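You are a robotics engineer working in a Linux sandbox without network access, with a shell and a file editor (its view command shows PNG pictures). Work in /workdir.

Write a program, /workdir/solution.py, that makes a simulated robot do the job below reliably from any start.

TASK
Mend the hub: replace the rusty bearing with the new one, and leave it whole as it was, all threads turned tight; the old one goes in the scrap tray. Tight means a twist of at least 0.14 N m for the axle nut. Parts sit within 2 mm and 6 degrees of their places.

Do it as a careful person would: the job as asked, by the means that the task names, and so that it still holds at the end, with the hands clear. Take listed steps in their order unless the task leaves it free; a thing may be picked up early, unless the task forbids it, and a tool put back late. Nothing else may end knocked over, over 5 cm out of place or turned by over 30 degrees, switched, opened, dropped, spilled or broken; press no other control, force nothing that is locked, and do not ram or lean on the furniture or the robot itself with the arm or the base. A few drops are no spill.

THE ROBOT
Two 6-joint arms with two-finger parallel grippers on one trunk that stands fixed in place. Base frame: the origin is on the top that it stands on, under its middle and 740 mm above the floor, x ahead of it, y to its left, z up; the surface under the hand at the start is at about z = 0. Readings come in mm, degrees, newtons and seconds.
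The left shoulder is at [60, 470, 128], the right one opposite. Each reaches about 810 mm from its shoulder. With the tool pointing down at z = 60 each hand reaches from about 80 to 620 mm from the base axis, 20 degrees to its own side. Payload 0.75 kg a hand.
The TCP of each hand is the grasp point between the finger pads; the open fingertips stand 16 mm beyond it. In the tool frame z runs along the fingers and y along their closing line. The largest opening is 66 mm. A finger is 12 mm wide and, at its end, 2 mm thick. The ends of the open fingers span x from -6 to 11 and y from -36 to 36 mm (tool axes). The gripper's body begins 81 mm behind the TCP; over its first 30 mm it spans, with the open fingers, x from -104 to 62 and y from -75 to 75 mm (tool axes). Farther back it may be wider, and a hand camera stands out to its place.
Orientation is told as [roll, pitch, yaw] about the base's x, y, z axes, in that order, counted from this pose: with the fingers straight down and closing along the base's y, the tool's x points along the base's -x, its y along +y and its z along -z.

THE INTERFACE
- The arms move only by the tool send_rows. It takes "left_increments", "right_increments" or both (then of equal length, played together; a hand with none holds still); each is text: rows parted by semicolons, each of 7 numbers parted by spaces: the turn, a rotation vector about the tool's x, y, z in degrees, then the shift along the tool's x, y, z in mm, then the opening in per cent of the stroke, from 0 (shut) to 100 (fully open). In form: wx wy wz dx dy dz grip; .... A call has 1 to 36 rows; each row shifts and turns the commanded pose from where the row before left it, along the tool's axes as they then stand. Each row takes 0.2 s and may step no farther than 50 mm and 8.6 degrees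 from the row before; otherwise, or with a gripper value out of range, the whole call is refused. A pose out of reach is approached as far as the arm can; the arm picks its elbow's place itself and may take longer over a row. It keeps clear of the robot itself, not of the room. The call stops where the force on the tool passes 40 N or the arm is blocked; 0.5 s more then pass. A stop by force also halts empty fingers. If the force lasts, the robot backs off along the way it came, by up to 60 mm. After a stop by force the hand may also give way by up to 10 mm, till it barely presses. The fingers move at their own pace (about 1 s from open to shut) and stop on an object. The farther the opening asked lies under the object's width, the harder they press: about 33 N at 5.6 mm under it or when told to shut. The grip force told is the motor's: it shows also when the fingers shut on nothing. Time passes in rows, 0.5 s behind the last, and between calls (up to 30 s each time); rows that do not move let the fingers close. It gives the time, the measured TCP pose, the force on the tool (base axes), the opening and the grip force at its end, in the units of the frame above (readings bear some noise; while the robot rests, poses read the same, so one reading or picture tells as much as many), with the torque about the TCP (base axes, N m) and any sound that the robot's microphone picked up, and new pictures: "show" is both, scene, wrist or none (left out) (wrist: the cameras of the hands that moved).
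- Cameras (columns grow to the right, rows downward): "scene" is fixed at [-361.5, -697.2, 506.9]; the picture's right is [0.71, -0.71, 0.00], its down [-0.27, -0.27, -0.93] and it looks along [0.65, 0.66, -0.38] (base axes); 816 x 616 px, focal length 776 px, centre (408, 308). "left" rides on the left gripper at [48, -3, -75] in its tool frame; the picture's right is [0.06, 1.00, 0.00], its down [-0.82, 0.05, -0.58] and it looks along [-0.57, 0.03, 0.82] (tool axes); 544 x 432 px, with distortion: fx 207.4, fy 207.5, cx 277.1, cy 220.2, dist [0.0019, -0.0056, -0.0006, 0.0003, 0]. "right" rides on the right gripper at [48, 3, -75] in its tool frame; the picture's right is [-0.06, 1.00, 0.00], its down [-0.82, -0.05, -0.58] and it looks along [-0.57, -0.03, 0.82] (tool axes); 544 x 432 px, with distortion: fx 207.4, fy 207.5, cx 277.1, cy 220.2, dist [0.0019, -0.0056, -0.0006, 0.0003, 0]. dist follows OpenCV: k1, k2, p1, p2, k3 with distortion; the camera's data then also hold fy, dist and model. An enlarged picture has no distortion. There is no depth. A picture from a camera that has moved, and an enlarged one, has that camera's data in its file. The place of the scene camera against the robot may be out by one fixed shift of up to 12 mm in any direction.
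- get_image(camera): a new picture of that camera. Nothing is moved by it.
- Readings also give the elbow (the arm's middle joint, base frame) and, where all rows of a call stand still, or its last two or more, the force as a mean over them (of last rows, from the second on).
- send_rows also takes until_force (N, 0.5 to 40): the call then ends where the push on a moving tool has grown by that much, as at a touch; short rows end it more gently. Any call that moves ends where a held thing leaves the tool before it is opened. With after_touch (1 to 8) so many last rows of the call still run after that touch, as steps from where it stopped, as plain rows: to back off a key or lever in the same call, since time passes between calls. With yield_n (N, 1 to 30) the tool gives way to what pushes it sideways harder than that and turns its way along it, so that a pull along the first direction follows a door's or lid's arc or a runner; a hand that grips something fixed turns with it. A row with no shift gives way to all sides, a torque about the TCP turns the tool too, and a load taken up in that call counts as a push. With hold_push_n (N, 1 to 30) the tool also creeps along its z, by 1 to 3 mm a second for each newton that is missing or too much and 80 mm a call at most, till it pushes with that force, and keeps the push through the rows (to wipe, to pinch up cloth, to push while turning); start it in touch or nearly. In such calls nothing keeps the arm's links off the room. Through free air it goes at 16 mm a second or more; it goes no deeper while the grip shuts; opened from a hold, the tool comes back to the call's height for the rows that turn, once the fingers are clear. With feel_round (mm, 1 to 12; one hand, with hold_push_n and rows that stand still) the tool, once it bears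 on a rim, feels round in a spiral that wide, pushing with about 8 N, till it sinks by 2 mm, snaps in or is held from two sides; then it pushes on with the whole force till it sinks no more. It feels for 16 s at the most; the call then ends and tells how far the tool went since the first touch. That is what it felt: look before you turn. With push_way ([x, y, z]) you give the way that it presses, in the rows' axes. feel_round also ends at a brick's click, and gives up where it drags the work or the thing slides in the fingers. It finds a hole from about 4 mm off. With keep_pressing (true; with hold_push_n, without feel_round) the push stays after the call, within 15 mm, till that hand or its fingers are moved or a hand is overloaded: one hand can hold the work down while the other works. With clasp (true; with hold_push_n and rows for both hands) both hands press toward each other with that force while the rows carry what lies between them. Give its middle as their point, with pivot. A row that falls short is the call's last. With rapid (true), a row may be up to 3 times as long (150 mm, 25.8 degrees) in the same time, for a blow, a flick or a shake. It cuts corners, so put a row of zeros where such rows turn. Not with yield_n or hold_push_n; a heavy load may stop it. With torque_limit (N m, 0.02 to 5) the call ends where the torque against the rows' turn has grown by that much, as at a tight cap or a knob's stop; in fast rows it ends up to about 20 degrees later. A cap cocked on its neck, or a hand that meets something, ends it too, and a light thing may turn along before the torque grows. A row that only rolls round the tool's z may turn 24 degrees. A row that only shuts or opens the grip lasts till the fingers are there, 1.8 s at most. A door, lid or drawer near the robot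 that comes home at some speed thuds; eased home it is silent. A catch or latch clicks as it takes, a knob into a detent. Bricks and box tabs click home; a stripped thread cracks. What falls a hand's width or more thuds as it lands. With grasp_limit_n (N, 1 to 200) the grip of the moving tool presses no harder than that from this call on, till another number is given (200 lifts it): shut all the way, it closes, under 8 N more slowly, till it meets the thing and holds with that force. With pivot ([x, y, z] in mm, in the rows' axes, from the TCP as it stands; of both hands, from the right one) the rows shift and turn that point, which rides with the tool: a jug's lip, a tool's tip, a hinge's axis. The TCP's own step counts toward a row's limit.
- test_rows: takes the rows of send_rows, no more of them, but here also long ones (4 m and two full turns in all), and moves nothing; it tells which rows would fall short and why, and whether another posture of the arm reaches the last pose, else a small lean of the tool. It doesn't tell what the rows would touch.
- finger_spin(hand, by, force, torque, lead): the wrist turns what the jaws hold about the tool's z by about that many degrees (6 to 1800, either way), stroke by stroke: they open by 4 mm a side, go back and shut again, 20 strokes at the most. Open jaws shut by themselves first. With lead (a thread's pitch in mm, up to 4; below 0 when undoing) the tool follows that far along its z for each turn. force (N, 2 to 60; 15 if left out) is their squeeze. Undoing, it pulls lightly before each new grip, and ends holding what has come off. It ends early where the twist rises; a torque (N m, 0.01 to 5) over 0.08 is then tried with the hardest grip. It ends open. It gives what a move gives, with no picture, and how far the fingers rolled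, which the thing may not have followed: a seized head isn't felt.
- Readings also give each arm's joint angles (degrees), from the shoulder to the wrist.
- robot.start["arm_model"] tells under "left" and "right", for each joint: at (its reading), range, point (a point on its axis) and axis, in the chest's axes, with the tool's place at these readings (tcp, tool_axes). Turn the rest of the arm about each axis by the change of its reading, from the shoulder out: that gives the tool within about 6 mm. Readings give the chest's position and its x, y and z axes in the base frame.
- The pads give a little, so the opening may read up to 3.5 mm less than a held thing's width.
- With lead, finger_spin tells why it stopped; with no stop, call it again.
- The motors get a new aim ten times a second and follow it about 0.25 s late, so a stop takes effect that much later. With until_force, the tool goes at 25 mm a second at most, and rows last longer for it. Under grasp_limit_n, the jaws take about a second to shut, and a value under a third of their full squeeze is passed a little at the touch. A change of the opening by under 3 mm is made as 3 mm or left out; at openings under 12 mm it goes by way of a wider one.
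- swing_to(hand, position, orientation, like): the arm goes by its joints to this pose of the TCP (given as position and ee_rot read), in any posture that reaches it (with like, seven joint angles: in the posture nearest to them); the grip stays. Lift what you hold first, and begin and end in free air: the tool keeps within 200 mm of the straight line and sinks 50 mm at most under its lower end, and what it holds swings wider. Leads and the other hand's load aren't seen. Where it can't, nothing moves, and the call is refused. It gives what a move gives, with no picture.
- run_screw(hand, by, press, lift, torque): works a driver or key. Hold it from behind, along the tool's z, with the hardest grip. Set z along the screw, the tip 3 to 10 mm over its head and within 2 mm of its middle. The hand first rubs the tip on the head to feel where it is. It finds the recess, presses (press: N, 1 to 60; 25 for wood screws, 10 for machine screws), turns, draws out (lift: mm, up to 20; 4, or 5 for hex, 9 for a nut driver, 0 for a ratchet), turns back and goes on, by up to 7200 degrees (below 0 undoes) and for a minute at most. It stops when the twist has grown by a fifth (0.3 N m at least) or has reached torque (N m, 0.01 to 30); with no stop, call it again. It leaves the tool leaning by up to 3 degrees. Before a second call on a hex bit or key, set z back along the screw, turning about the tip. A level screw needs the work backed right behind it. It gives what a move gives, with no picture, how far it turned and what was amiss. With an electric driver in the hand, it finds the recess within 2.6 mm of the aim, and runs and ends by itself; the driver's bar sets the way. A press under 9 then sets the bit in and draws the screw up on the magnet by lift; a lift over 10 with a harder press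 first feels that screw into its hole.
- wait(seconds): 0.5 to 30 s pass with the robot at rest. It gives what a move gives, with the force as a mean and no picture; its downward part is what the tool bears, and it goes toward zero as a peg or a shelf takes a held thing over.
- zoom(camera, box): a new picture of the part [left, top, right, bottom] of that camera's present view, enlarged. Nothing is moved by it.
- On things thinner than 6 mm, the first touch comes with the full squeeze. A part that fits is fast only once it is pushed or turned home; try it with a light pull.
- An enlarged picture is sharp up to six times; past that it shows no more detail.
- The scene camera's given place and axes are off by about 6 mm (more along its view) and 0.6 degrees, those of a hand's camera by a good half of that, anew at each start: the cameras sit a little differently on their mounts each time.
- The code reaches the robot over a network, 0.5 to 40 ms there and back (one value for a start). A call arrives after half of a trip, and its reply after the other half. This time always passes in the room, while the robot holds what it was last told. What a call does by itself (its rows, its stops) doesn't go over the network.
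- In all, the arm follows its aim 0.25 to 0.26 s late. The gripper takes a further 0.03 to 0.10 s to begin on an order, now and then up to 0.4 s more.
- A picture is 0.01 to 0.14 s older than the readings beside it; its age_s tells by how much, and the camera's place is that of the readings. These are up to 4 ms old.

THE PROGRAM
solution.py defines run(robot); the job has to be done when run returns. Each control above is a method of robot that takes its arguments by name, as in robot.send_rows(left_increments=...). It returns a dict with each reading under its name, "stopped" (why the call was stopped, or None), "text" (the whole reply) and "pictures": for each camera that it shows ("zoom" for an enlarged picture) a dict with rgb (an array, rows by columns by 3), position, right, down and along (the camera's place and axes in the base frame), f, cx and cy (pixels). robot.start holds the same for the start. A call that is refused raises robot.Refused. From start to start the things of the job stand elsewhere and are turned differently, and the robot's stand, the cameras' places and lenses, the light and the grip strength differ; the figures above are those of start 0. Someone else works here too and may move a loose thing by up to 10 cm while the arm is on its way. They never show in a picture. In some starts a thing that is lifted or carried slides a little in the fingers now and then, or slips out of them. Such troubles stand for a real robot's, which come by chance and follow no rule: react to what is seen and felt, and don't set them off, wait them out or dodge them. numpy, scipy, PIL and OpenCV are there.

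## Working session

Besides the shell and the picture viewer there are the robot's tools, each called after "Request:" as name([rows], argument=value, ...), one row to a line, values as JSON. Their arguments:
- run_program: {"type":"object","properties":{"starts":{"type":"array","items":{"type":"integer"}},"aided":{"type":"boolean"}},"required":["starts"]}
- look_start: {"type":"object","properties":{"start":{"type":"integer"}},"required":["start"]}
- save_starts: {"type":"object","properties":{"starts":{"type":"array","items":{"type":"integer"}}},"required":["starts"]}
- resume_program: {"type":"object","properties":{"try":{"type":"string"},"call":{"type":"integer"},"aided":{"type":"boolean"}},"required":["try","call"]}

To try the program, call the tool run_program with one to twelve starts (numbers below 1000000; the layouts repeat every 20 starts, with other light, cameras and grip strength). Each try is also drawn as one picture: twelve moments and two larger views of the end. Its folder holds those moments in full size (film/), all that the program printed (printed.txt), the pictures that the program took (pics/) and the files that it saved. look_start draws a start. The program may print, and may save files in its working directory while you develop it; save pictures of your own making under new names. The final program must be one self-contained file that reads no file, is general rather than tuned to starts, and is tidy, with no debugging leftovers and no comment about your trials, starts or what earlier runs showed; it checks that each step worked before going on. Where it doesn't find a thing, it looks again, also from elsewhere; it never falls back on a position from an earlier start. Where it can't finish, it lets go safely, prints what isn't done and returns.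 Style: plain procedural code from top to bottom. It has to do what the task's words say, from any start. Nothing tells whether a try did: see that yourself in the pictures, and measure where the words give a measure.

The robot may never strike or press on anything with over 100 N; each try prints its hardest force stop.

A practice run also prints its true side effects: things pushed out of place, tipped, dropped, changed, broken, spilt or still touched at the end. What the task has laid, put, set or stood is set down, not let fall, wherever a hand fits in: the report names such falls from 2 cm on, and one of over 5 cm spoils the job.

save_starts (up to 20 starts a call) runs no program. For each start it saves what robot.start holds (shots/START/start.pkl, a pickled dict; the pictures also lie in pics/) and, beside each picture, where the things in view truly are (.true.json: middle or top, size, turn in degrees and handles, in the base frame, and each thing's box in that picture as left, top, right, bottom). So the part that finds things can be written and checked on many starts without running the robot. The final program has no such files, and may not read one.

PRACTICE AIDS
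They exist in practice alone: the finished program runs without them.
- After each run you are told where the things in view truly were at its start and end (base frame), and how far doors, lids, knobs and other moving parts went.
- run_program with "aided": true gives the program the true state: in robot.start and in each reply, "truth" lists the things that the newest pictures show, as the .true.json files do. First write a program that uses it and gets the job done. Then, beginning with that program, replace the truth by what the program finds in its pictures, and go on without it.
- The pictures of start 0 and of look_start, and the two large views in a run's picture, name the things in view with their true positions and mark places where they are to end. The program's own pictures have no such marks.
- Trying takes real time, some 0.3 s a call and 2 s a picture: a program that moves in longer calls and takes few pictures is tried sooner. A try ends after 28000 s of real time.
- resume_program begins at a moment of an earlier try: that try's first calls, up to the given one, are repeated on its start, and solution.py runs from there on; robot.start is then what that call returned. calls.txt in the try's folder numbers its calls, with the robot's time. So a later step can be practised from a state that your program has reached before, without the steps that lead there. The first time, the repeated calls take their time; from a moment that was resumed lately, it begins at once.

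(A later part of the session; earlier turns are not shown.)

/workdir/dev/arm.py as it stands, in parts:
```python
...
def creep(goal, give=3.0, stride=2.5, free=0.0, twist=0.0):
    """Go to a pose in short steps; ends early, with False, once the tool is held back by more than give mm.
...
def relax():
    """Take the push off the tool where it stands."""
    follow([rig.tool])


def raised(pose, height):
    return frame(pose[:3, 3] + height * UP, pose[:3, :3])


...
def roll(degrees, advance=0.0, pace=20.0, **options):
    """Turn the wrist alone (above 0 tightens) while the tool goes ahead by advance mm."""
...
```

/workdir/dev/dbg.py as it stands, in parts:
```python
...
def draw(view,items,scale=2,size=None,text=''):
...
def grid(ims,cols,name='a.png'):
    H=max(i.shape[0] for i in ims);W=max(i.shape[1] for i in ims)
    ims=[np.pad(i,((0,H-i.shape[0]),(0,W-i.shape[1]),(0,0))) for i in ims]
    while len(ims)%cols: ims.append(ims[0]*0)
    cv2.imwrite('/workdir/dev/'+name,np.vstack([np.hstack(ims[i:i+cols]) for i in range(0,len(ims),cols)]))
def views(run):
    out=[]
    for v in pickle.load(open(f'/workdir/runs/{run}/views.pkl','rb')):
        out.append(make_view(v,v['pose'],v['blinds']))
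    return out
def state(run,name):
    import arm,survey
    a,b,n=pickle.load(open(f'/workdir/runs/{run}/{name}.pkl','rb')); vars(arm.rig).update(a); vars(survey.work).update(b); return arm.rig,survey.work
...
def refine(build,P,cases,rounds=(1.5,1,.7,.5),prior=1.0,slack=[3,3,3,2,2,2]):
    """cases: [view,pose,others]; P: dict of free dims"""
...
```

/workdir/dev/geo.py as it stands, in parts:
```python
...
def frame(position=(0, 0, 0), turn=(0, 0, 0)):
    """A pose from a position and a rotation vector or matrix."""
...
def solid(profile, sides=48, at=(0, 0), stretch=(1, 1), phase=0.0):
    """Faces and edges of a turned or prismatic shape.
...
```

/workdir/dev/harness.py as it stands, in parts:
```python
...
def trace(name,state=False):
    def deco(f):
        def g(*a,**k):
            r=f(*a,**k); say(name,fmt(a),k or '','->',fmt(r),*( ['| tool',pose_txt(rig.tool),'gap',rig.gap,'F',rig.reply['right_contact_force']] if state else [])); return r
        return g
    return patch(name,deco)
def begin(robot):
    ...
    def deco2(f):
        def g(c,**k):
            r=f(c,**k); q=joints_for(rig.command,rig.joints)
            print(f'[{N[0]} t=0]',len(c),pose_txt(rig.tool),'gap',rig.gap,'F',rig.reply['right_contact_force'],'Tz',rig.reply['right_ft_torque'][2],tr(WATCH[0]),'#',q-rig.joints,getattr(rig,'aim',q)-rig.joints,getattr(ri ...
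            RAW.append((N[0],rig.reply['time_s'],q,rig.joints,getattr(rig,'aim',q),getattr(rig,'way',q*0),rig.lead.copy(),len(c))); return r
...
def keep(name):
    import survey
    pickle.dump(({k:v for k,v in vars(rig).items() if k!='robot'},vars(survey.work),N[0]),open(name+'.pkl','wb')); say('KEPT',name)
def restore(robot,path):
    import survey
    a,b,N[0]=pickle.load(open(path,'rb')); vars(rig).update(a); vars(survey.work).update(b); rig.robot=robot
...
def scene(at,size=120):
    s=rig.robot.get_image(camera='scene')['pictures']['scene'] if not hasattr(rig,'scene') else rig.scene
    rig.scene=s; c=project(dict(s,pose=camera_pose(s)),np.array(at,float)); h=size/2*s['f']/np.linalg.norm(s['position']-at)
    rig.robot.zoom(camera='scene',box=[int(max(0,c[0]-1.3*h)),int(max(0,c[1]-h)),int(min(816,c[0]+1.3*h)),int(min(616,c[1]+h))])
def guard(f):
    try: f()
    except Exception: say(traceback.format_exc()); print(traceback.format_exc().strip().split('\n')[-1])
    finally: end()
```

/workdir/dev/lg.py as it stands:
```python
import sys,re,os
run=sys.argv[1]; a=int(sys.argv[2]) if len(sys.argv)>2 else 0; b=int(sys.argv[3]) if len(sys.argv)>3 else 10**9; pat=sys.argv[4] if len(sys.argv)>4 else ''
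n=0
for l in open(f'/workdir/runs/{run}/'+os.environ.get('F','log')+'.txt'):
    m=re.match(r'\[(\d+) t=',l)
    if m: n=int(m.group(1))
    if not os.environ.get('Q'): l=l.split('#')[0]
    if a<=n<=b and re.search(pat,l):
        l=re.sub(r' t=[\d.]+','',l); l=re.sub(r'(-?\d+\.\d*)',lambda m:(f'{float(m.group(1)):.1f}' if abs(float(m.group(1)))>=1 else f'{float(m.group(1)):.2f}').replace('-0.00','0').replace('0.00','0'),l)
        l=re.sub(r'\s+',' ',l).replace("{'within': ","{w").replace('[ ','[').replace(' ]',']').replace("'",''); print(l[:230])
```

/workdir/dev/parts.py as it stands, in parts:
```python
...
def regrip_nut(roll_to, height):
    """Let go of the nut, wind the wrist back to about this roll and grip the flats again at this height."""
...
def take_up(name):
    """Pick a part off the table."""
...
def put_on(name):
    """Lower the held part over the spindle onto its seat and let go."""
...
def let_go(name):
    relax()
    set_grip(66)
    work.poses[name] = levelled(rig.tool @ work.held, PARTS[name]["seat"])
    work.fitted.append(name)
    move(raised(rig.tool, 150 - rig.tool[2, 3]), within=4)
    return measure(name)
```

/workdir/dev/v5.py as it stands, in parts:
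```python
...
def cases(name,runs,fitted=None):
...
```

Request:
resume_program(try="019_start15", call=602, aided=true)

```text
start 15: the program ran to its end; ended at 699 s after 44 calls; force stops 0; side effects: axle nut is still touched; picture: runs/020_start15/film.png
truly, at the start (base frame, mm): new bearing middle [225.0, -296.0, 8.0], turned -104.0 degrees; trailer hub middle [175.0, -150.0, 67.0], turned -90.0 degrees; dust cap middle [175.0, -150.0, 100.0], turned -90.0 degrees; scrap tray top [205.0, 80.0, 4.0], turned -90.0 degrees; fuse holder middle [270.0, 595.0, 10.0], turned -90.0 degrees; pushrod middle [280.0, -690.0, 42.0], turned -90.0 degrees; leaflet middle [543.0, -41.0, 133.0], turned -99.0 degrees
truly, at the end (base frame, mm): trailer hub middle [176.0, -149.0, 67.0], turned -90.0 degrees; small bearing middle [175.0, -150.0, 87.0], turned -75.0 degrees; thrust washer middle [175.0, -150.0, 96.0], turned -92.0 degrees; axle nut middle [175.0, -150.0, 113.0], turned 134.0 degrees; dust cap middle [307.0, -205.0, 19.0], turned -113.0 degrees; rusty bearing middle [204.0, 73.0, 12.0], turned -90.0 degrees; scrap tray top [205.0, 80.0, 4.0], turned -90.0 degrees; scrap tray middle [205.0, 80.0, 14.0], turned -90.0 degrees; fuse holder middle [270.0, 595.0, 10.0], turned -90.0 degrees; leaflet middle [543.0, -41.0, 133.0], turned -99.0 degrees
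```

```bash
cd /workdir; F=steps python dev/lg.py 020_start15 622 700 | cut -c1-200; python dev/lg.py 020_start15 600 700 'measure|put_on|STOP|TEXT|KEPT'
```

```text
[622] 1 [181.7 -149.6 166.6 0.18 -0.64 44.1] gap 25.9 F [-1.7, -1.9, 1.4] Tz -0.09 /axle 175 -146 153 t4 y75 
[623] 1 [182.0 -150.1 165.3 0.14 -0.28 44.1] gap 25.9 F [0.20, 0.10, 1.7] Tz 0.04 /axle 175 -147 152 t4 y75 
[626] 1 [182.9 -149.6 143.4 2.6 2.4 44.2] gap 25.9 F [-0.10, 0.80, 3.6] Tz -0.06 /axle 175 -147 130 t1 y75 
[627] 1 [183.4 -152.0 139.7 2.4 2.9 43.9] gap 25.9 F [2.4, 5.2, 1.0] Tz 0.12 /axle 176 -150 126 t1 y75 
[628] 4 [182.6 -153.9 129.6 2.5 3.2 43.8] gap 25.9 F [-3.2, -6.6, -1.6] Tz -0.04 /axle 175 -152 116 t1 y75 
[629] 4 [182.6 -152.1 128.9 2.7 3.0 43.8] gap 25.9 F [-0.60, -1.6, -2.9] Tz -0.03 /axle 175 -150 115 t0 y75 
[630] 4 [182.7 -151.8 129.1 2.6 3.0 43.8] gap 25.9 F [2.0, 3.6, 0.30] Tz 0.04 /axle 175 -150 116 t0 y75 
[631] 4 [182.7 -151.8 129.3 2.7 2.9 44.0] gap 25.9 F [-0.20, 1.7, -0.30] Tz -0.01 /axle 175 -150 116 t0 y75 
[632] 4 [183.4 -151.1 129.8 2.4 2.6 44.0] gap 25.9 F [1.1, 3.4, -0.50] Tz 0 /axle 176 -149 116 t1 y75 
[633] 4 [183.4 -151.7 130.1 2.4 2.9 44.0] gap 25.9 F [1.3, 2.4, -1.5] Tz 0.04 /axle 176 -149 117 t1 y75 
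[634] 1 [183.6 -150.8 128.8 2.4 2.6 44.0] gap 25.9 F [0.50, 0.50, 2.4] Tz 0 /axle 176 -148 115 t1 y75 
[635] 1 [182.7 -152.3 127.4 2.6 3.0 44.0] gap 25.9 F [-0.80, 0, 9.9] Tz -0.01 /axle 175 -150 114 t0 y75 
[636] 1 [182.8 -152.3 127.3 2.7 2.9 44.0] gap 25.9 F [-1.2, 0.50, 13.4] Tz -0.05 /axle 175 -150 114 t0 y75 
[639] 3 [182.9 -151.9 126.4 2.5 2.6 -15.2] gap 26.3 F [-0.50, -1.0, 12.4] Tz 0.14 /axle 175 -150 114 t0 y16 
[640] 3 [182.6 -151.8 125.7 2.5 2.6 -75.2] gap 26.3 F [-1.3, -2.8, 8.8] Tz 0.12 /axle 175 -150 113 t0 y-45 
[641] 3 [183.2 -151.8 125.0 2.5 2.6 -135.2] gap 25.9 F [-1.5, -5.6, 9.3] Tz 0.15 /axle 175 -150 113 t0 y-105 
[642] 3 [183.5 -151.9 123.9 2.7 2.7 164.5] gap 26.3 F [-0.50, -5.3, 7.3] Tz 0.07 /axle 175 -150 113 t0 y-165 
[643] 3 [183.2 -152.3 123.7 2.5 2.7 104.6] gap 26.3 F [-1.4, -4.9, 8.6] Tz 0.12 /axle 175 -150 113 t0 y134 
[644] 1 [183.2 -152.3 123.8 2.6 2.8 104.3] gap 26.3 F [-1.7, -3.7, -13.3] Tz -0.19 /axle 175 -150 113 t0 y134 
[645] 1 [183.2 -152.2 123.8 2.6 2.8 104.3] gap 26.3 F [-2.7, -3.8, -15.5] Tz -0.18 /axle 175 -150 113 t0 y134 
[646] 1 [183.2 -152.2 123.8 2.6 2.8 104.3] gap 26.3 F [-3.2, -5.7, -19.4] Tz -0.17 /axle 175 -150 113 t0 y134 
[606] measure (axle nut) -> 0.81 
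[612] measure (axle nut, 3) -> 1.0 
[619] measure_held (axle nut) -> 0.94 
[624] measure_held (axle nut) -> 0.93 
[625] measure_spindle (axle nut) -> 0.89 
[636] put_on (axle nut) -> 9.6 
[636] KEPT t0 
[643] KEPT t1 
```

```bash
cd /workdir; cat > solution.py <<'EOF'
import sys
sys.path.insert(0,'/workdir/dev')
import parts as P, harness as H
from parts import *
def run(robot):
  robot=H.begin(robot)
  for n in ('measure','measure_held','locate','measure_spindle','put_on'): H.trace(n)
  for n in ('move','creep','set_grip','roll'): H.trace(n,True)
  def body():
    H.restore(robot,'/workdir/runs/020_start15/t1.pkl')
    H.WATCH[0]='nut'; n='axle nut'
    height=106.3+18.2
    for k in range(10):
        P.regrip_nut(-160,height)
        a=160-rig.joints[5]; q=rig.joints[5]
        st=P.roll(a,a*1.5/360,pace=12,torque_limit=0.2)
        height-=(rig.joints[5]-q)*1.5/360
        H.say('height',height,rig.joints[5]-q)
        if st and k>3: break
    H.keep('t2')
    for k in range(25):
        if rig.joints[5]>160: P.regrip_nut(-100,height)
        P.roll(2)
  H.guard(body)
EOF
```

```text
(no output)
```

Request:
resume_program(try="020_start15", call=643, aided=true)

```text
start 15: the program ran to its end; ended at 826 s after 77 calls; force stops 0; side effects: axle nut is still touched; picture: runs/021_start15/film.png
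truly, at the start (base frame, mm): new bearing middle [225.0, -296.0, 8.0], turned -104.0 degrees; trailer hub middle [175.0, -150.0, 67.0], turned -90.0 degrees; dust cap middle [175.0, -150.0, 100.0], turned -90.0 degrees; scrap tray top [205.0, 80.0, 4.0], turned -90.0 degrees; fuse holder middle [270.0, 595.0, 10.0], turned -90.0 degrees; pushrod middle [280.0, -690.0, 42.0], turned -90.0 degrees; leaflet middle [543.0, -41.0, 133.0], turned -99.0 degrees
truly, at the end (base frame, mm): trailer hub middle [176.0, -149.0, 67.0], turned -90.0 degrees; small bearing middle [175.0, -150.0, 87.0], turned -75.0 degrees; thrust washer middle [175.0, -151.0, 96.0], turned -93.0 degrees; axle nut middle [175.0, -150.0, 105.0], turned 84.0 degrees; dust cap middle [307.0, -205.0, 19.0], turned -113.0 degrees; rusty bearing middle [204.0, 73.0, 12.0], turned -90.0 degrees; scrap tray top [205.0, 80.0, 4.0], turned -90.0 degrees; scrap tray middle [205.0, 80.0, 14.0], turned -90.0 degrees; fuse holder middle [270.0, 595.0, 10.0], turned -90.0 degrees; leaflet middle [543.0, -41.0, 133.0], turned -99.0 degrees
```

```bash
cd /workdir; F=steps python dev/lg.py 021_start15 643 800 | cut -c1-200 | awk '$2>20 || NR>44'; python dev/lg.py 021_start15 600 800 'height|STOP|TEXT|KEPT'
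```

```text
[651] 26 [182.4 -153.8 123.4 -0.06 0.23 93.8] gap 25.9 F [0.90, 1.5, 3.7] Tz 0.15 /axle 175 -150 111 t0 y-175 
[657] 26 [182.4 -152.1 122.2 -0.06 -0.08 93.8] gap 25.9 F [0.80, -0.30, -0.10] Tz 0.12 /axle 175 -150 110 t0 y-115 
[664] 26 [182.7 -153.1 120.5 -0.05 0.13 94.0] gap 25.9 F [1.6, 3.4, 0.20] Tz 0.16 /axle 175 -150 109 t0 y-55 
[670] 26 [182.6 -153.5 119.8 -0.05 0.32 93.7] gap 25.9 F [1.7, 1.7, -1.0] Tz 0.12 /axle 175 -150 108 t0 y5 
[679] 26 [182.6 -153.2 118.4 -0.04 0.23 94.1] gap 26.3 F [1.8, 1.4, 0.50] Tz 0.14 /axle 175 -150 106 t0 y66 
[688] 26 [182.4 -152.2 117.7 -0.14 0.02 94.0] gap 26.3 F [-0.50, -1.9, -2.1] Tz 0.11 /axle 175 -150 105 t0 y126 
[689] 1 [182.6 -152.1 117.7 -0.15 0.02 93.9] gap 26.3 F [-1.0, -3.0, 0] Tz -0.08 /axle 175 -150 105 t0 y126 
[690] 1 [183.3 -152.8 118.0 -0.34 0.12 94.0] gap 42.2 F [-1.0, -1.9, -4.2] Tz -0.13 /axle 175 -150 105 t0 y126 
[691] 13 [183.0 -152.6 118.8 -0.22 0.20 33.9] gap 42.2 F [-0.70, -2.8, -2.6] Tz -0.12 /axle 175 -150 105 t0 y126 
[692] 4 [182.6 -153.1 118.0 -0.17 0.12 34.1] gap 42.2 F [-0.60, -1.5, -2.7] Tz -0.03 /axle 175 -150 105 t0 y126 
[693] 4 [181.4 -152.5 117.5 0.15 -0.05 33.9] gap 42.2 F [-0.90, -0.60, -3.4] Tz -0.05 /axle 175 -150 105 t0 y126 
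[694] 1 [182.2 -152.4 117.6 -0.12 0.03 34.0] gap 26.3 F [0.20, -0.70, -0.10] Tz -0.11 /axle 175 -150 105 t0 y126 
[695] 26 [183.1 -152.5 117.5 -0.39 0 -19.4] gap 26.3 F [-1.4, 0.40, 0.30] Tz -0.22 /axle 175 -150 105 t0 y74 
[696] 1 [183.1 -152.5 117.5 -0.39 0 -19.4] gap 26.3 F [-0.90, -4.3, 0.10] Tz 0.35 /axle 175 -150 105 t0 y74 
[697] 1 [183.3 -152.4 117.5 -0.46 0.08 -20.9] gap 26.3 F [0.30, -3.5, 0.10] Tz 0.73 /axle 175 -150 105 t0 y74 
[698] 1 [183.3 -152.4 117.5 -0.49 0.02 -22.7] gap 26.6 F [1.5, -0.20, 0.10] Tz 0.71 /axle 175 -150 105 t0 y74 
[699] 1 [183.8 -152.9 117.4 -0.47 0.02 -25.0] gap 27.0 F [2.9, 0.50, 0.80] Tz 0.63 /axle 175 -150 105 t0 y74 
[700] 1 [184.3 -153.1 117.4 -0.53 0.09 -27.1] gap 27.4 F [2.8, 0.60, 0.60] Tz 0.62 /axle 175 -150 105 t0 y74 
[701] 1 [184.6 -153.2 117.3 -0.50 0.11 -28.9] gap 27.4 F [2.8, -0.70, 0.60] Tz 0.58 /axle 175 -150 105 t0 y74 
[702] 1 [185.0 -153.5 117.3 -0.56 0.17 -31.3] gap 27.8 F [2.7, -1.2, 0] Tz 0.60 /axle 175 -150 105 t0 y74 
[703] 1 [185.5 -153.8 117.4 -0.52 0.19 -33.2] gap 27.8 F [1.6, -1.9, -0.50] Tz 0.61 /axle 175 -150 105 t0 y74 
[704] 1 [185.9 -154.2 117.4 -0.70 0.24 -35.3] gap 28.1 F [3.3, -1.5, 1.3] Tz 0.56 /axle 175 -150 105 t0 y74 
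[705] 1 [186.1 -154.6 117.3 -0.73 0.32 -37.4] gap 28.1 F [2.9, -1.8, 0.20] Tz 0.53 /axle 175 -150 105 t0 y74 
[706] 1 [186.8 -155.5 117.4 -0.83 0.59 -40.0] gap 27.8 F [2.3, -3.7, -0.80] Tz 0.41 /axle 175 -150 105 t0 y74 
[707] 1 [187.0 -155.9 117.4 -0.76 0.62 -41.4] gap 27.8 F [2.7, -1.3, 1.7] Tz 0.59 /axle 175 -150 105 t0 y74 
[708] 1 [187.2 -156.4 117.6 -0.69 0.76 -44.0] gap 27.4 F [2.6, -4.3, 2.5] Tz 0.38 /axle 175 -150 105 t0 y74 
[709] 1 [191.2 -162.0 116.1 -0.71 1.7 -47.0] gap 20.0 F [4.6, -8.3, 4.7] Tz 0.11 /axle 175 -150 105 t0 y74 
[710] 1 [191.8 -162.8 116.0 -0.65 1.9 -49.0] gap 18.9 F [5.0, -7.4, 4.3] Tz 0.22 /axle 175 -150 105 t0 y74 
[711] 1 [191.7 -163.6 116.1 -0.59 2.0 -51.0] gap 18.1 F [3.4, -8.2, 6.8] Tz 0.28 /axle 175 -150 105 t0 y74 
[712] 1 [191.6 -164.1 116.1 -0.52 2.1 -52.8] gap 17.8 F [1.8, -13.1, 6.5] Tz 0.27 /axle 175 -150 105 t0 y74 
[713] 1 [191.6 -164.7 115.7 -0.58 2.2 -55.0] gap 17.4 F [3.9, -9.6, 8.3] Tz 0.19 /axle 175 -150 105 t0 y74 
[714] 1 [191.5 -165.2 115.7 -0.63 2.3 -57.2] gap 17.0 F [4.1, -11.9, 6.0] Tz 0.27 /axle 175 -150 105 t0 y74 
[715] 1 [191.5 -165.6 116.0 -0.63 2.3 -59.2] gap 17.0 F [3.2, -14.0, 5.6] Tz 0.26 /axle 175 -150 105 t0 y74 
[716] 1 [191.4 -166.0 116.0 -0.58 2.5 -61.0] gap 16.6 F [2.3, -14.3, 6.2] Tz 0.27 /axle 175 -150 105 t0 y74 
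[717] 1 [191.1 -166.3 115.7 -0.58 2.5 -62.5] gap 16.6 F [3.6, -11.0, 7.2] Tz 0.40 /axle 175 -150 105 t0 y74 
[718] 1 [191.6 -172.3 116.1 -0.32 3.4 -65.7] gap 0 F [2.5, 0.60, 1.0] Tz 0.04 /axle 175 -150 105 t0 y84 
[719] 1 [191.7 -172.4 116.1 -0.27 3.4 -67.6] gap 0 F [2.0, 2.7, 1.8] Tz 0.09 /axle 175 -150 105 t0 y84 
[720] 1 [191.6 -172.5 116.1 -0.35 3.5 -69.4] gap 0 F [1.5, 1.5, 1.8] Tz 0.13 /axle 175 -150 105 t0 y84 
[651] height 123.2 310.1 
[657] height 122.0 299.5 
[664] height 120.7 299.3 
[670] height 119.5 300.1 
[679] height 118.2 299.4 
[688] height 117.0 299.7 
[695] STOPPED stopped in row 6 (right hand): the torque grew by the amount asked; the commanded pose is now the measured one 
[695] TEXT [stopped in row 6 (right hand): the torque grew by the amount asked; the commanded pose is now the measured one] 
[695] height 116.7 53.6 
[695] KEPT t2 
[718] STOPPED stopped in row 1 (right hand): the held thing left the tool; the commanded pose is now the measured one 
[718] TEXT [stopped in row 1 (right hand): the held thing left the tool; the commanded pose is now the measured one] 
```

```bash
cd /workdir; cat > solution.py <<'EOF'
import sys
sys.path.insert(0,'/workdir/dev')
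import parts as P, harness as H
from parts import *
def run(robot):
  robot=H.begin(robot)
  for n in ('measure','measure_held','locate','measure_spindle','put_on'): H.trace(n)
  for n in ('move','creep','set_grip','roll'): H.trace(n,True)
  def body():
    H.restore(robot,'/workdir/runs/021_start15/t2.pkl')
    H.WATCH[0]='nut'; n='axle nut'
    for k in range(8):
        P.roll(0.7)
        if rig.reply['right_ft_torque'][2]>0.45: break
    P.let_go(n); H.keep('t3')
    n='dust cap'; H.WATCH[0]='cap|hub'
    P.take_up(n)
    P.put_on(n); H.keep('t4')
    H.scene(rig.tool[:3,3],100)
    g=raised(rig.tool,-12)
    P.creep(g,stride=1.5,give=12)
    H.scene(rig.tool[:3,3],100)
    P.relax()
    P.creep(raised(rig.tool,8),stride=1,give=12)
  H.guard(body)
EOF
```

```text
(no output)
```

Request:
resume_program(try="021_start15", call=695, aided=true)

```text
start 15: the program ran to its end; ended at 872 s after 76 calls; force stops 0; side effects: dust cap is still touched; picture: runs/022_start15/film.png
truly, at the start (base frame, mm): new bearing middle [225.0, -296.0, 8.0], turned -104.0 degrees; trailer hub middle [175.0, -150.0, 67.0], turned -90.0 degrees; dust cap middle [175.0, -150.0, 100.0], turned -90.0 degrees; scrap tray top [205.0, 80.0, 4.0], turned -90.0 degrees; fuse holder middle [270.0, 595.0, 10.0], turned -90.0 degrees; pushrod middle [280.0, -690.0, 42.0], turned -90.0 degrees; leaflet middle [543.0, -41.0, 133.0], turned -99.0 degrees
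truly, at the end (base frame, mm): trailer hub middle [175.0, -150.0, 67.0], turned -89.0 degrees; dust cap middle [176.0, -150.0, 109.0], turned -60.0 degrees; rusty bearing middle [204.0, 73.0, 12.0], turned -90.0 degrees; scrap tray top [205.0, 80.0, 4.0], turned -90.0 degrees; scrap tray middle [205.0, 80.0, 14.0], turned -90.0 degrees; fuse holder middle [270.0, 595.0, 10.0], turned -90.0 degrees; leaflet middle [543.0, -41.0, 133.0], turned -99.0 degrees
```

```bash
cd /workdir; F=steps python dev/lg.py 022_start15 690 800 | cut -c1-200 | awk 'NR<9 || NR>26'; python dev/lg.py 022_start15 600 800 'measure|put_on|STOP|TEXT|KEPT'
```

```text
[696] 1 [182.9 -152.7 117.4 -0.39 0.01 -19.3] gap 26.3 F [0.90, 1.5, 0.50] Tz 0.03 /axle 175 -150 105 t0 y74 
[697] 1 [182.8 -152.7 117.4 -0.39 0 -19.4] gap 26.3 F [1.5, 0.50, 1.3] Tz 0.28 /axle 175 -150 105 t0 y74 
[698] 1 [182.9 -152.7 117.4 -0.39 0 -19.4] gap 26.3 F [0.50, 0.60, -0.40] Tz 0.36 /axle 175 -150 105 t0 y74 
[699] 1 [182.9 -152.6 117.4 -0.49 0.03 -19.8] gap 26.3 F [0.80, -3.9, 0.10] Tz 0.74 /axle 175 -150 105 t0 y74 
[700] 1 [182.9 -152.7 117.4 -0.39 0 -19.6] gap 26.3 F [0.50, -0.30, 5.5] Tz -0.12 /axle 175 -150 105 t0 y74 
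[701] 1 [181.9 -149.8 117.2 -0.08 -0.79 -19.5] gap 65.9 F [-0.10, 0.30, 1.2] Tz -0.07 /axle 175 -150 105 t0 y74 
[702] 2 [180.5 -146.8 148.2 0.38 -1.5 -19.1] gap 65.9 F [0.70, 0.30, -5.0] Tz -0.08 /axle 175 -150 105 t0 y74 
[704] 7 [179.4 -146.4 150.4 0.64 -1.6 -139.7] gap 65.9 F [1.3, 3.9, -3.0] Tz 0.09 /trail 176 -149 67 t0 y-90 /dust 307 -205 19 t0 y-113 
[725] 1 [315.7 -209.4 22.6 0.09 0.11 -164.6] gap 54.8 F [-2.8, -3.1, -0.60] Tz 0.03 /trail 176 -149 67 t0 y-90 /dust 307 -205 19 t0 y-113 
[726] 1 [314.8 -210.3 45.5 0.46 0.49 -164.4] gap 54.8 F [0.20, 0.90, -4.9] Tz 0.01 /trail 176 -149 67 t0 y-90 /dust 306 -206 42 t1 y-113 
[728] 5 [314.4 -210.8 169.4 0.51 0.57 -164.5] gap 54.8 F [-0.10, 0, -4.7] Tz -0.07 /trail 176 -149 67 t0 y-90 /dust 306 -206 166 t1 y-114 
[729] 9 [184.1 -151.0 172.2 -0.71 -1.0 -111.2] gap 54.8 F [3.3, 5.1, 0.70] Tz -0.04 /trail 176 -149 67 t0 y-90 /dust 176 -149 169 t1 y-60 
[730] 1 [183.3 -152.3 172.3 -0.53 -0.66 -110.9] gap 54.8 F [0.30, 3.1, 1.7] Tz -0.03 /trail 176 -149 67 t0 y-90 /dust 175 -151 168 t1 y-60 
[731] 1 [183.0 -153.7 172.2 -0.36 -0.29 -110.9] gap 54.8 F [-2.8, -4.0, -1.7] Tz 0.09 /trail 176 -149 67 t0 y-90 /dust 175 -152 168 t0 y-60 
[732] 1 [183.1 -153.0 169.7 -0.14 0.14 -111.2] gap 54.8 F [-2.1, -5.8, -2.6] Tz 0.03 /trail 176 -149 67 t0 y-90 /dust 175 -151 166 t0 y-60 
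[735] 2 [183.1 -151.7 145.1 -0.09 -0.10 -111.2] gap 54.8 F [-0.40, 1.1, 2.5] Tz -0.06 /trail 176 -149 67 t0 y-90 /dust 175 -150 141 t0 y-60 
[736] 4 [183.0 -151.1 132.8 0 -0.25 -111.1] gap 54.8 F [1.1, 2.7, -2.8] Tz -0.02 /trail 176 -149 67 t0 y-90 /dust 175 -150 129 t0 y-60 
[737] 4 [183.1 -151.0 136.5 -0.31 -0.88 -111.1] gap 54.8 F [-0.60, 0.70, 0.40] Tz -0.06 /trail 176 -149 67 t0 y-90 /dust 175 -150 133 t1 y-60 
[738] 4 [182.9 -151.3 134.7 -0.18 -0.61 -111.1] gap 54.8 F [-1.7, -1.8, -0.60] Tz -0.08 /trail 176 -149 67 t0 y-90 /dust 175 -150 131 t1 y-60 
[739] 1 [183.0 -151.2 131.6 -0.26 -0.79 -111.0] gap 54.8 F [-0.90, 1.7, 2.8] Tz -0.04 /trail 176 -149 67 t0 y-90 /dust 175 -150 128 t1 y-60 
[740] 1 [182.8 -151.7 129.4 -0.21 -0.70 -111.0] gap 54.8 F [-0.70, 1.2, 3.4] Tz -0.03 /trail 176 -149 67 t0 y-90 /dust 175 -150 126 t1 y-60 
[741] 1 [183.1 -151.3 127.0 -0.20 -0.70 -110.9] gap 54.8 F [-1.1, 0.90, 2.9] Tz -0.10 /trail 176 -149 67 t0 y-90 /dust 175 -150 123 t1 y-60 
[742] 1 [182.6 -151.6 123.5 0.02 -0.03 -110.9] gap 54.8 F [-1.1, -1.8, 1.2] Tz -0.06 /trail 176 -149 67 t0 y-90 /dust 175 -150 120 t0 y-60 
[743] 1 [183.2 -150.9 121.7 -0.14 -0.39 -110.9] gap 54.8 F [2.2, 1.8, 3.2] Tz 0.01 /trail 176 -149 67 t0 y-90 /dust 175 -150 118 t0 y-60 
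[744] 1 [183.2 -150.8 120.5 -0.18 -0.49 -111.0] gap 54.8 F [1.1, 1.5, 2.3] Tz 0.04 /trail 176 -149 67 t0 y-90 /dust 175 -150 117 t0 y-60 
[745] 1 [183.3 -150.9 119.4 -0.22 -0.58 -110.9] gap 54.8 F [0.30, 1.1, 4.1] Tz 0.01 /trail 176 -149 67 t0 y-90 /dust 175 -150 116 t1 y-60 
[746] 1 [183.3 -150.7 116.8 -0.21 -0.58 -110.9] gap 54.8 F [0.70, -0.50, 3.0] Tz 0.01 /trail 176 -149 67 t0 y-90 /dust 175 -149 113 t1 y-60 
[747] 1 [183.0 -151.9 114.2 -0.20 -0.58 -110.9] gap 54.8 F [0.20, 0.50, 3.0] Tz 0 /trail 176 -149 67 t0 y-90 /dust 175 -150 111 t1 y-60 
[748] 1 [183.0 -151.4 112.1 -0.24 -0.68 -110.9] gap 54.8 F [0.20, 0.20, 3.1] Tz -0.05 /trail 176 -149 67 t0 y-90 /dust 175 -150 108 t1 y-60 
[749] 1 [183.2 -151.1 109.7 -0.23 -0.68 -110.8] gap 54.8 F [-0.60, 0.80, 3.6] Tz -0.04 /trail 176 -149 67 t0 y-90 /dust 175 -150 106 t1 y-60 
[750] 1 [183.2 -151.2 107.6 -0.22 -0.69 -110.9] gap 54.8 F [1.4, 1.3, 4.2] Tz -0.07 /trail 176 -149 67 t0 y-90 /dust 175 -150 104 t1 y-60 
[751] 1 [183.4 -151.0 105.3 -0.21 -0.69 -110.9] gap 54.8 F [-0.50, 0.70, 4.8] Tz -0.01 /trail 176 -149 67 t0 y-90 /dust 175 -150 102 t1 y-60 
[752] 1 [183.7 -150.5 105.1 -0.30 -0.87 -110.9] gap 54.8 F [0.90, 0.90, 9.2] Tz -0.08 /trail 176 -149 67 t0 y-90 /dust 175 -149 101 t0 y-60 
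[754] 1 [183.7 -150.5 105.1 -0.30 -0.87 -110.9] gap 54.8 F [-0.50, 0.30, 9.0] Tz -0.05 /trail 176 -149 67 t0 y-90 /dust 175 -149 101 t0 y-60 
[755] 1 [183.7 -150.5 105.0 -0.30 -0.87 -110.9] gap 54.8 F [0.40, 0.90, 12.2] Tz -0.05 /trail 176 -149 67 t0 y-90 /dust 176 -149 101 t0 y-60 
[756] 1 [183.6 -150.5 105.0 -0.38 -1.1 -110.9] gap 54.8 F [0.30, 1.6, 13.5] Tz -0.04 /trail 176 -149 67 t0 y-90 /dust 176 -149 101 t0 y-60 
[757] 1 [183.7 -150.5 105.0 -0.38 -1.1 -110.9] gap 54.8 F [-0.70, -2.9, 16.6] Tz -0.05 /trail 176 -149 67 t0 y-90 /dust 176 -149 101 t0 y-60 
[758] 1 [183.7 -150.5 104.8 -0.42 -1.1 -110.9] gap 54.8 F [-1.7, -2.6, 17.2] Tz -0.07 /trail 176 -149 67 t0 y-90 /dust 176 -149 101 t0 y-60 
[759] 1 [183.6 -150.8 103.8 -0.42 -1.1 -111.0] gap 54.8 F [-2.0, -3.3, 20.1] Tz -0.08 /trail 176 -149 67 t0 y-90 /dust 176 -149 100 t0 y-60 
[760] 1 [183.6 -150.8 103.8 -0.46 -1.2 -111.0] gap 54.8 F [-2.0, -5.5, 20.8] Tz -0.08 /trail 176 -149 67 t0 y-90 /dust 176 -149 100 t0 y-60 
[761] 1 [183.7 -150.7 103.6 -0.55 -1.4 -111.0] gap 54.8 F [-3.0, -5.2, 24.6] Tz -0.12 /trail 176 -149 67 t0 y-89 /dust 176 -149 100 t0 y-60 
[763] 1 [183.6 -150.9 103.7 -0.51 -1.3 -111.0] gap 54.8 F [-0.70, -2.2, -5.1] Tz 0.03 /trail 176 -150 67 t0 y-89 /dust 176 -150 100 t0 y-60 
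[764] 1 [183.4 -151.2 104.0 -0.47 -1.2 -111.0] gap 54.8 F [0.50, 1.1, -9.4] Tz 0.04 /trail 175 -150 67 t0 y-89 /dust 175 -150 101 t0 y-60 
[765] 1 [183.4 -151.2 104.1 -0.47 -1.2 -111.0] gap 54.8 F [1.3, 2.4, -12.0] Tz 0.02 /trail 175 -150 67 t0 y-89 /dust 175 -150 101 t0 y-60 
[766] 1 [183.4 -151.2 104.1 -0.47 -1.2 -111.0] gap 54.8 F [0.30, 1.9, -15.2] Tz 0.02 /trail 175 -150 67 t0 y-89 /dust 175 -150 101 t0 y-60 
[767] 1 [183.4 -151.2 104.1 -0.56 -1.2 -111.0] gap 54.8 F [0.20, 1.1, -18.3] Tz 0.02 /trail 175 -150 67 t0 y-89 /dust 175 -150 101 t0 y-60 
[768] 1 [183.2 -151.3 104.0 -0.51 -1.1 -111.0] gap 54.8 F [0.60, 1.0, -19.7] Tz -0.02 /trail 175 -150 67 t0 y-89 /dust 175 -150 101 t0 y-60 
[769] 1 [183.6 -151.4 110.9 -0.72 -1.2 -111.0] gap 54.8 F [0.20, 0.60, -5.1] Tz 0.02 /trail 175 -150 67 t0 y-89 /dust 176 -150 108 t0 y-60 
[770] 1 [183.7 -151.1 111.5 -0.76 -1.3 -111.0] gap 54.8 F [1.1, 0, -5.7] Tz 0.01 /trail 175 -150 67 t0 y-89 /dust 176 -150 108 t0 y-60 
[771] 1 [183.8 -151.5 112.5 -0.77 -1.3 -111.0] gap 54.8 F [1.6, 0.60, -4.4] Tz 0.02 /trail 175 -150 67 t0 y-89 /dust 176 -150 109 t0 y-60 
[703] measure (axle nut) -> 0.93 
[703] KEPT t3 
[707] measure (dust cap) -> 0.88 
[716] measure (dust cap, 3) -> 0.87 
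[727] measure_held (dust cap) -> 0.88 
[733] measure_held (dust cap) -> 0.87 
[734] measure_spindle (dust cap) -> 0 
[752] put_on (dust cap) -> 1.0 
[752] KEPT t4 
[759] TEXT [heard: snap] 
[769] TEXT [heard: pop] 
```

```bash
cd /workdir/dev; cat > t6.py <<'EOF'
from dbg import *
ims=[]
for run,idx in (('019_start15',(4,8,12)),('019_start29',(4,8,12))):
    V=views(run)
    W=[v for v in V if 'dist' in v]
    print(run,len(V),len(W),[v['call'] for v in W])
    ims+=[W[k]['rgb'][:,:,::-1] for k in (0,3,6)]
grid(ims,3)
EOF
python t6.py
```

```text
019_start15 65 9 [3, 5, 9, 12, 15, 18, 22, 25, 28]
019_start29 42 9 [4, 6, 10, 13, 16, 19, 23, 26, 29]
```

View /workdir/dev/a.png

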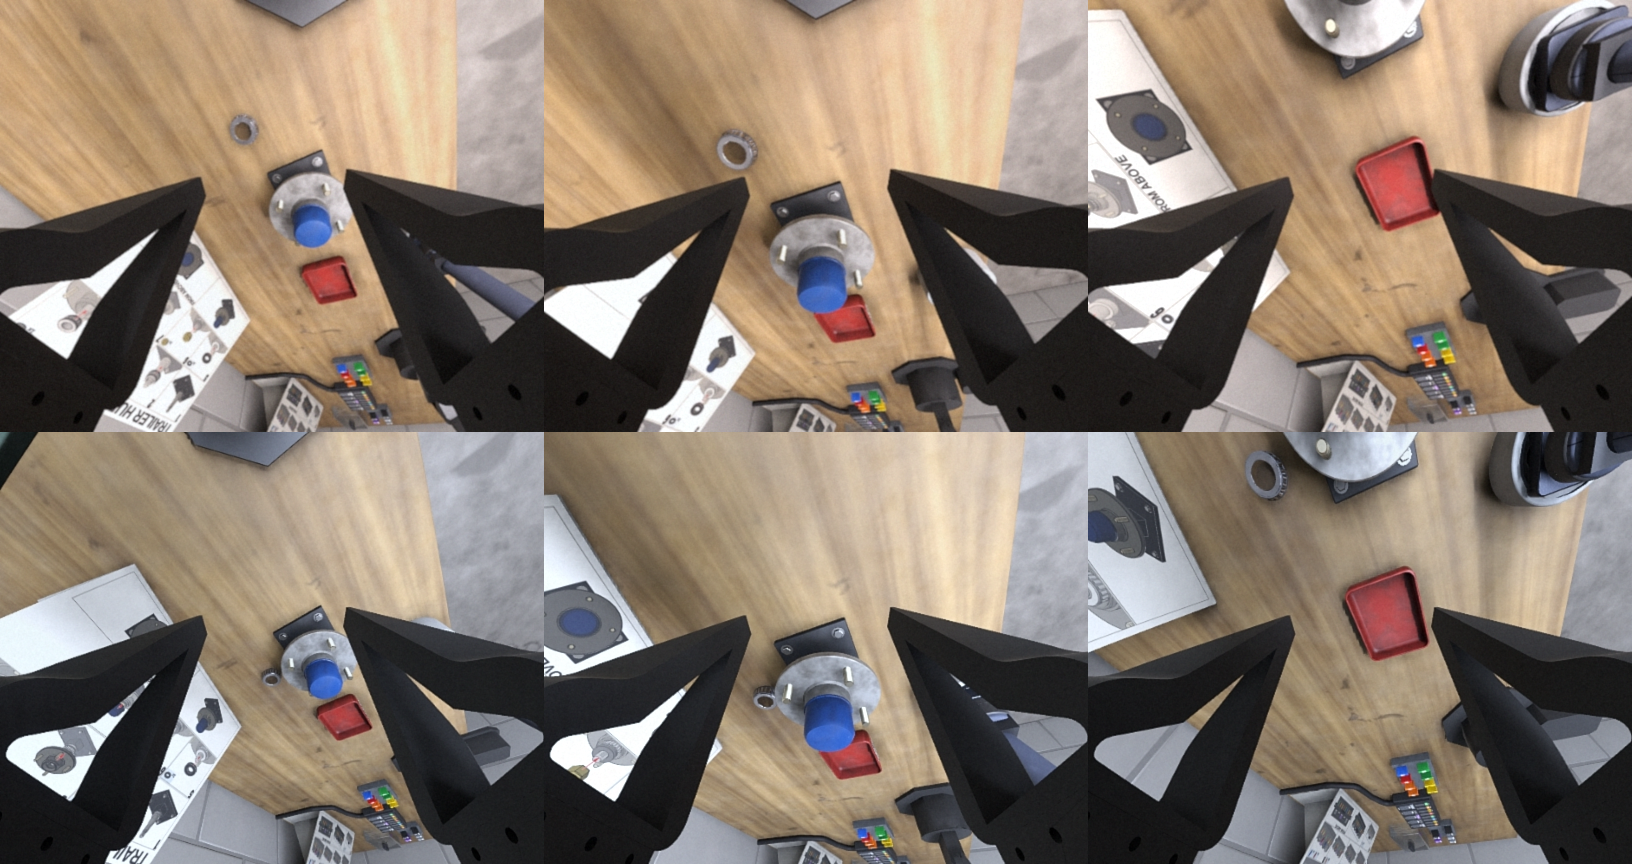

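View /workdir/runs/019_start15/film.png

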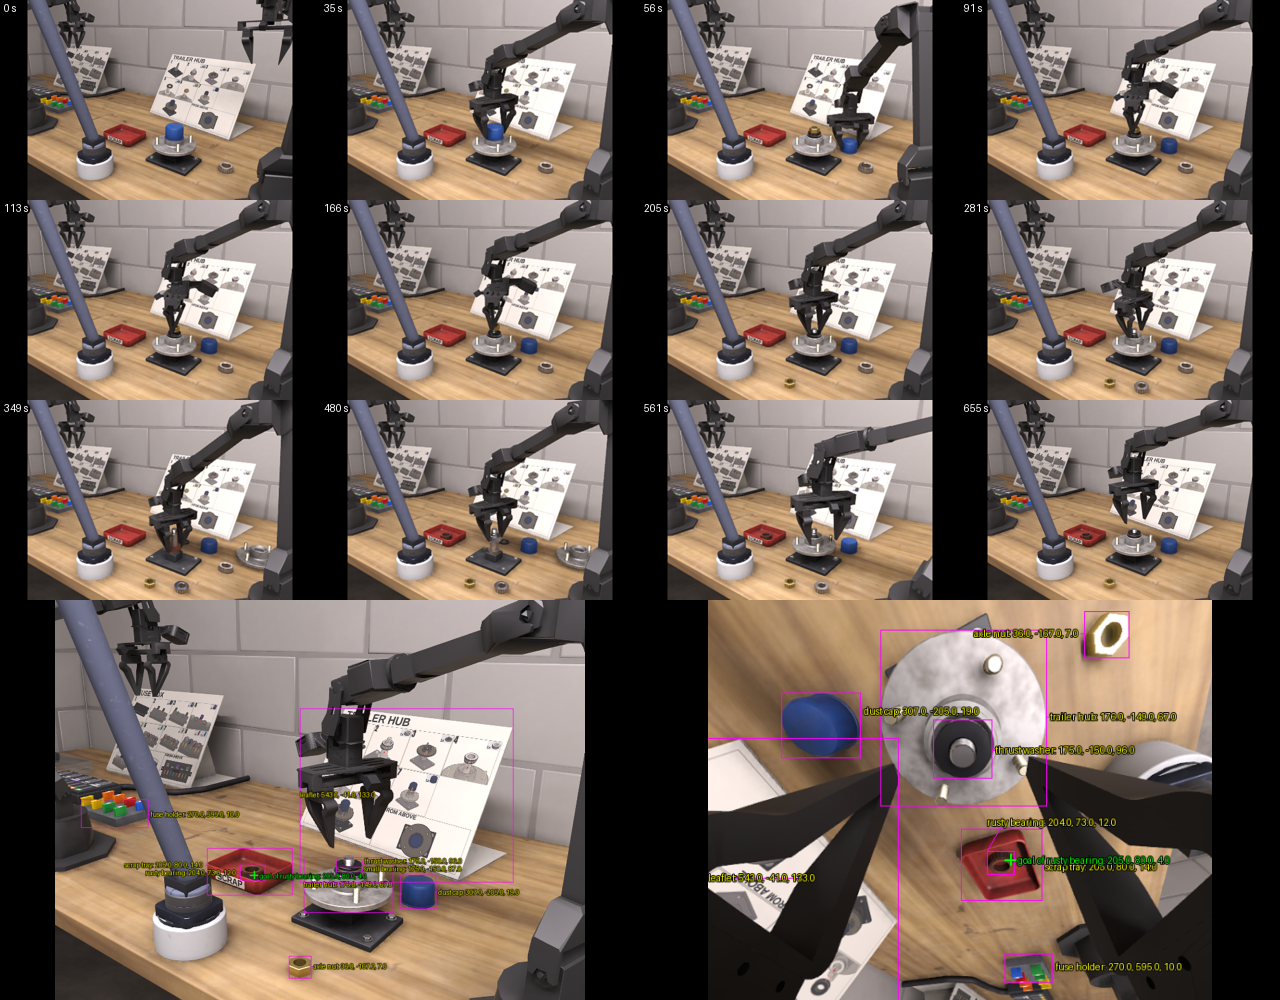

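```bash
cd /workdir/dev; cat > v6.py <<'EOF'
from v5 import *
R=['019_start15','019_start20','019_start23','019_start29']
rig,work=state(R[0],'s0')
C=cases('new bearing',R)+cases('rusty bearing',R)
print([(round(c[1][2,3],1),round(np.linalg.norm(c[0]['pose'][:3,3]-c[1][:3,3]))) for c in C])
for c in C:
    if 35<c[1][2,3]<50: c[2]=[(SPINDLE,frame((*c[1][:2,3],0)))]
ims=[draw(c[0],[(BEARING,c[1])]+c[2],scale=1,size=430) for c in C[:6]+C[-5:-3]]
grid(ims,4)
EOF
python v6.py
```

```text
[(np.float64(-0.2), 137), (np.float64(-0.1), 102), (np.float64(20.8), 101), (np.float64(147.6), 99), (np.float64(42.0), 188), (np.float64(0.1), 140), (np.float64(0.3), 105), (np.float64(24.0), 102), (np.float64(148.7), 102), (np.float64(41.9), 188), (np.float64(42.0), 186), (np.float64(42.2), 100), (np.float64(114.4), 99), (np.float64(42.0), 188), (np.float64(42.2), 102), (np.float64(116.8), 100), (np.float64(42.0), 193), (np.float64(42.1), 109), (np.float64(42.0), 186), (np.float64(42.2), 101), (np.float64(117.2), 98)]
```

View /workdir/dev/a.png

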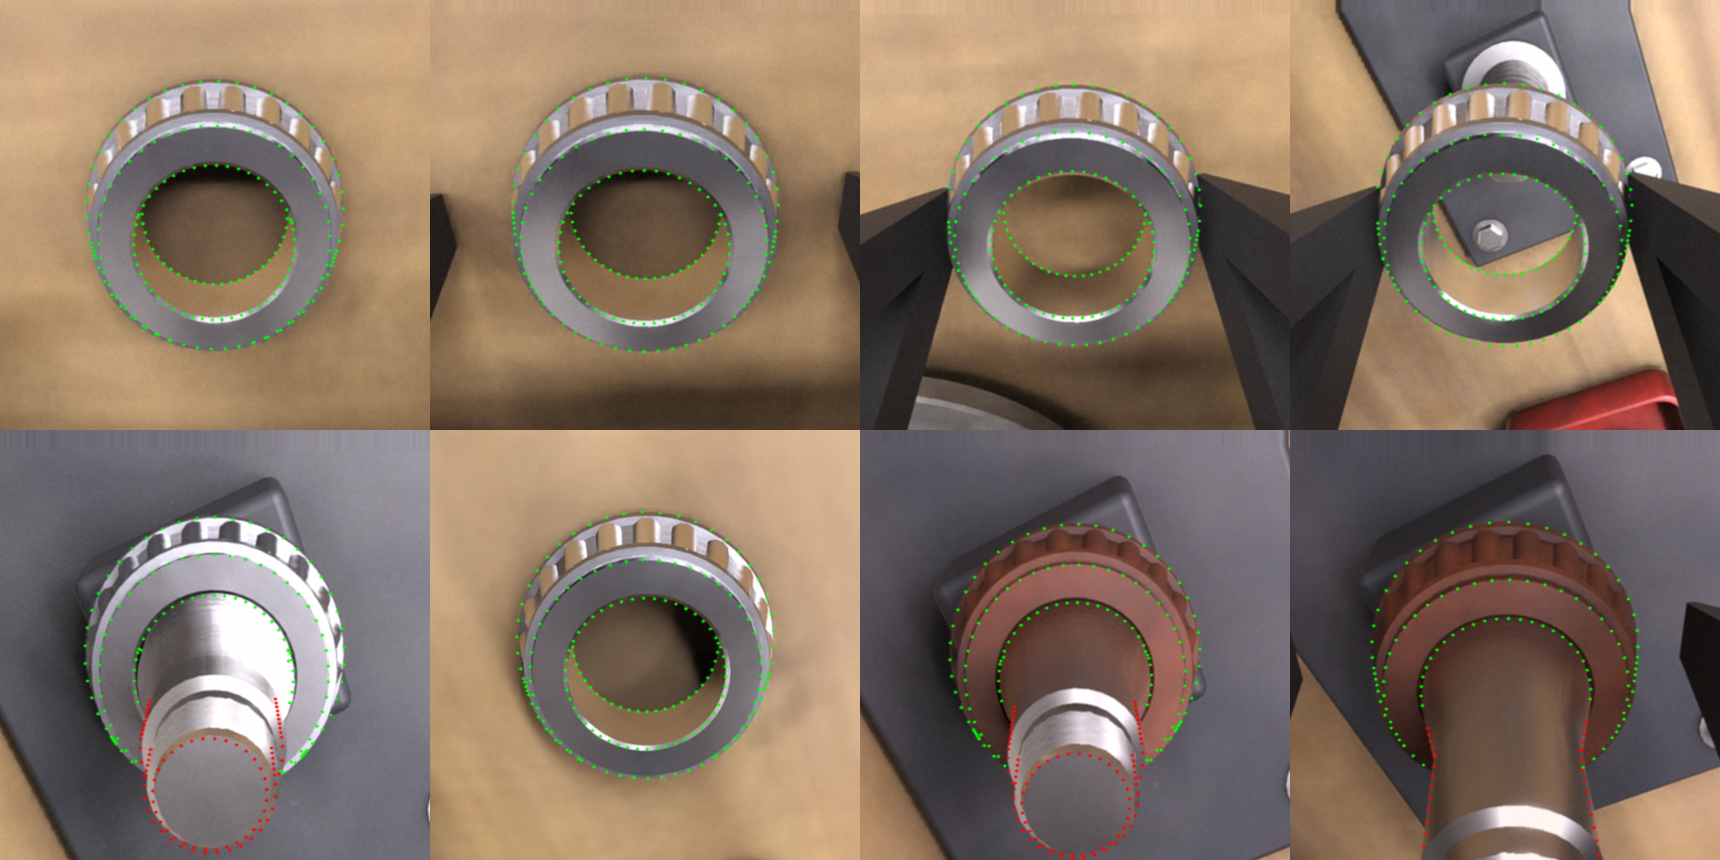

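```bash
cd /workdir/dev; cat > v6.py <<'EOF'
from v5 import *
R=['019_start15','019_start20','019_start23','019_start29']
rig,work=state(R[0],'s0')
C=cases('new bearing',R)+cases('rusty bearing',R)
for c in C:
    if 35<c[1][2,3]<50: c[2]=[(SPINDLE,frame((*c[1][:2,3],0)))]
def b(P):
    g=P.get
    return solid([(g('b'),.5,0),(g('b'),14.5,1),(g('b2'),15,2),(g('t'),15,2),(g('t2'),g('z2'),1),(g('r'),g('z1'),1),(g('r'),g('z0'),1),(g('r')-.7,0,1),(g('b')+.5,0,1),(g('b'),.5,1),(g('b'),14.5,0)])
refine(b,dict(b=12.9,b2=13.4,t=18.7,t2=19.8,z2=13.5,r=22.2,z1=2.5,z0=.8),C,slack=[3,3,1,1,1,1])
print([round(c[1][2,3],1) for c in C])
# spindle end seen with the fitted part
import itertools
for run in R[:2]+['020_start15']:
    V=views(run)
    for c in cases('new bearing',[run])+cases('outer bearing',[run])+cases('washer',[run])+cases('axle nut',[run]):
        p=c[1]
        if min(abs(p[2,3]-z) for z in (42,79,94,98))<.5 and np.linalg.norm(c[0]['pose'][:3,3]-p[:3,3])<200:
            q,s,_=fit(c[0],SPINDLE_END,frame((*p[:2,3],0)),[.05,.05,3,.01,.01,.01],reach=1.5); print(run,p[:3,3],q[:3,3]-[*p[:2,3],0],round(s,2))
EOF
python v6.py
```

```text
q=0.77 b=13.13 b2=13.34 t=18.70 t2=19.98 z2=13.11 r=22.27 z1=1.41 z0=1.99
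q=0.80 b=13.18 b2=13.34 t=18.65 t2=19.99 z2=13.00 r=22.20 z1=1.55 z0=1.76
q=0.81 b=13.19 b2=13.35 t=18.60 t2=19.98 z2=12.97 r=22.15 z1=1.59 z0=1.78
q=0.81 b=13.20 b2=13.35 t=18.58 t2=19.95 z2=13.03 r=22.12 z1=1.61 z0=1.82
   sd b=0.03 b2=0.03 t=0.04 t2=0.07 z2=0.15 r=0.05 z1=0.13 z0=0.30
[np.float64(1.3), np.float64(1.0), np.float64(21.6), np.float64(147.9), np.float64(43.1), np.float64(-0.5), np.float64(1.1), np.float64(23.9), np.float64(149.2), np.float64(43.2), np.float64(43.5), np.float64(43.8), np.float64(115.9), np.float64(44.1), np.float64(43.6), np.float64(118.4), np.float64(43.5), np.float64(43.6), np.float64(43.4), np.float64(44.1), np.float64(118.7)]
019_start15 [ 183.4  -151.37   42.  ] [-0.02  0.01 -1.71] 0.31
019_start15 [ 182.89 -151.79   78.83] [0.01 0.   0.56] 0.52
019_start15 [ 183.18 -151.73   78.89] [-0.03  0.01  0.75] 0.59
019_start15 [ 182.66 -151.87   78.86] [ 0.02 -0.01  1.38] 0.22
019_start15 [ 183.11 -151.5    94.04] [ 0.   -0.01 -0.36] 0.6
019_start15 [ 183.21 -151.49   94.18] [ 0.   -0.01 -0.02] 0.56
019_start15 [ 183.17 -151.48   94.02] [-0.02  0.   -1.55] 0.48
019_start15 [ 183.09 -151.79   98.27] [-0.01 -0.   -0.43] 0.5
019_start20 [ 183.08 -105.52   41.91] [-0.   -0.   -0.63] 0.69
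019_start20 [ 182.76 -106.48   78.87] [-0.01  0.    0.92] 0.6
019_start20 [ 183.13 -105.36   78.98] [-0.03  0.01  0.72] 0.69
019_start20 [ 183.68 -104.93   94.3 ] [-0.01 -0.    0.42] 0.52
019_start20 [ 183.49 -105.59   98.44] [-0.   -0.   -0.34] 0.5
```

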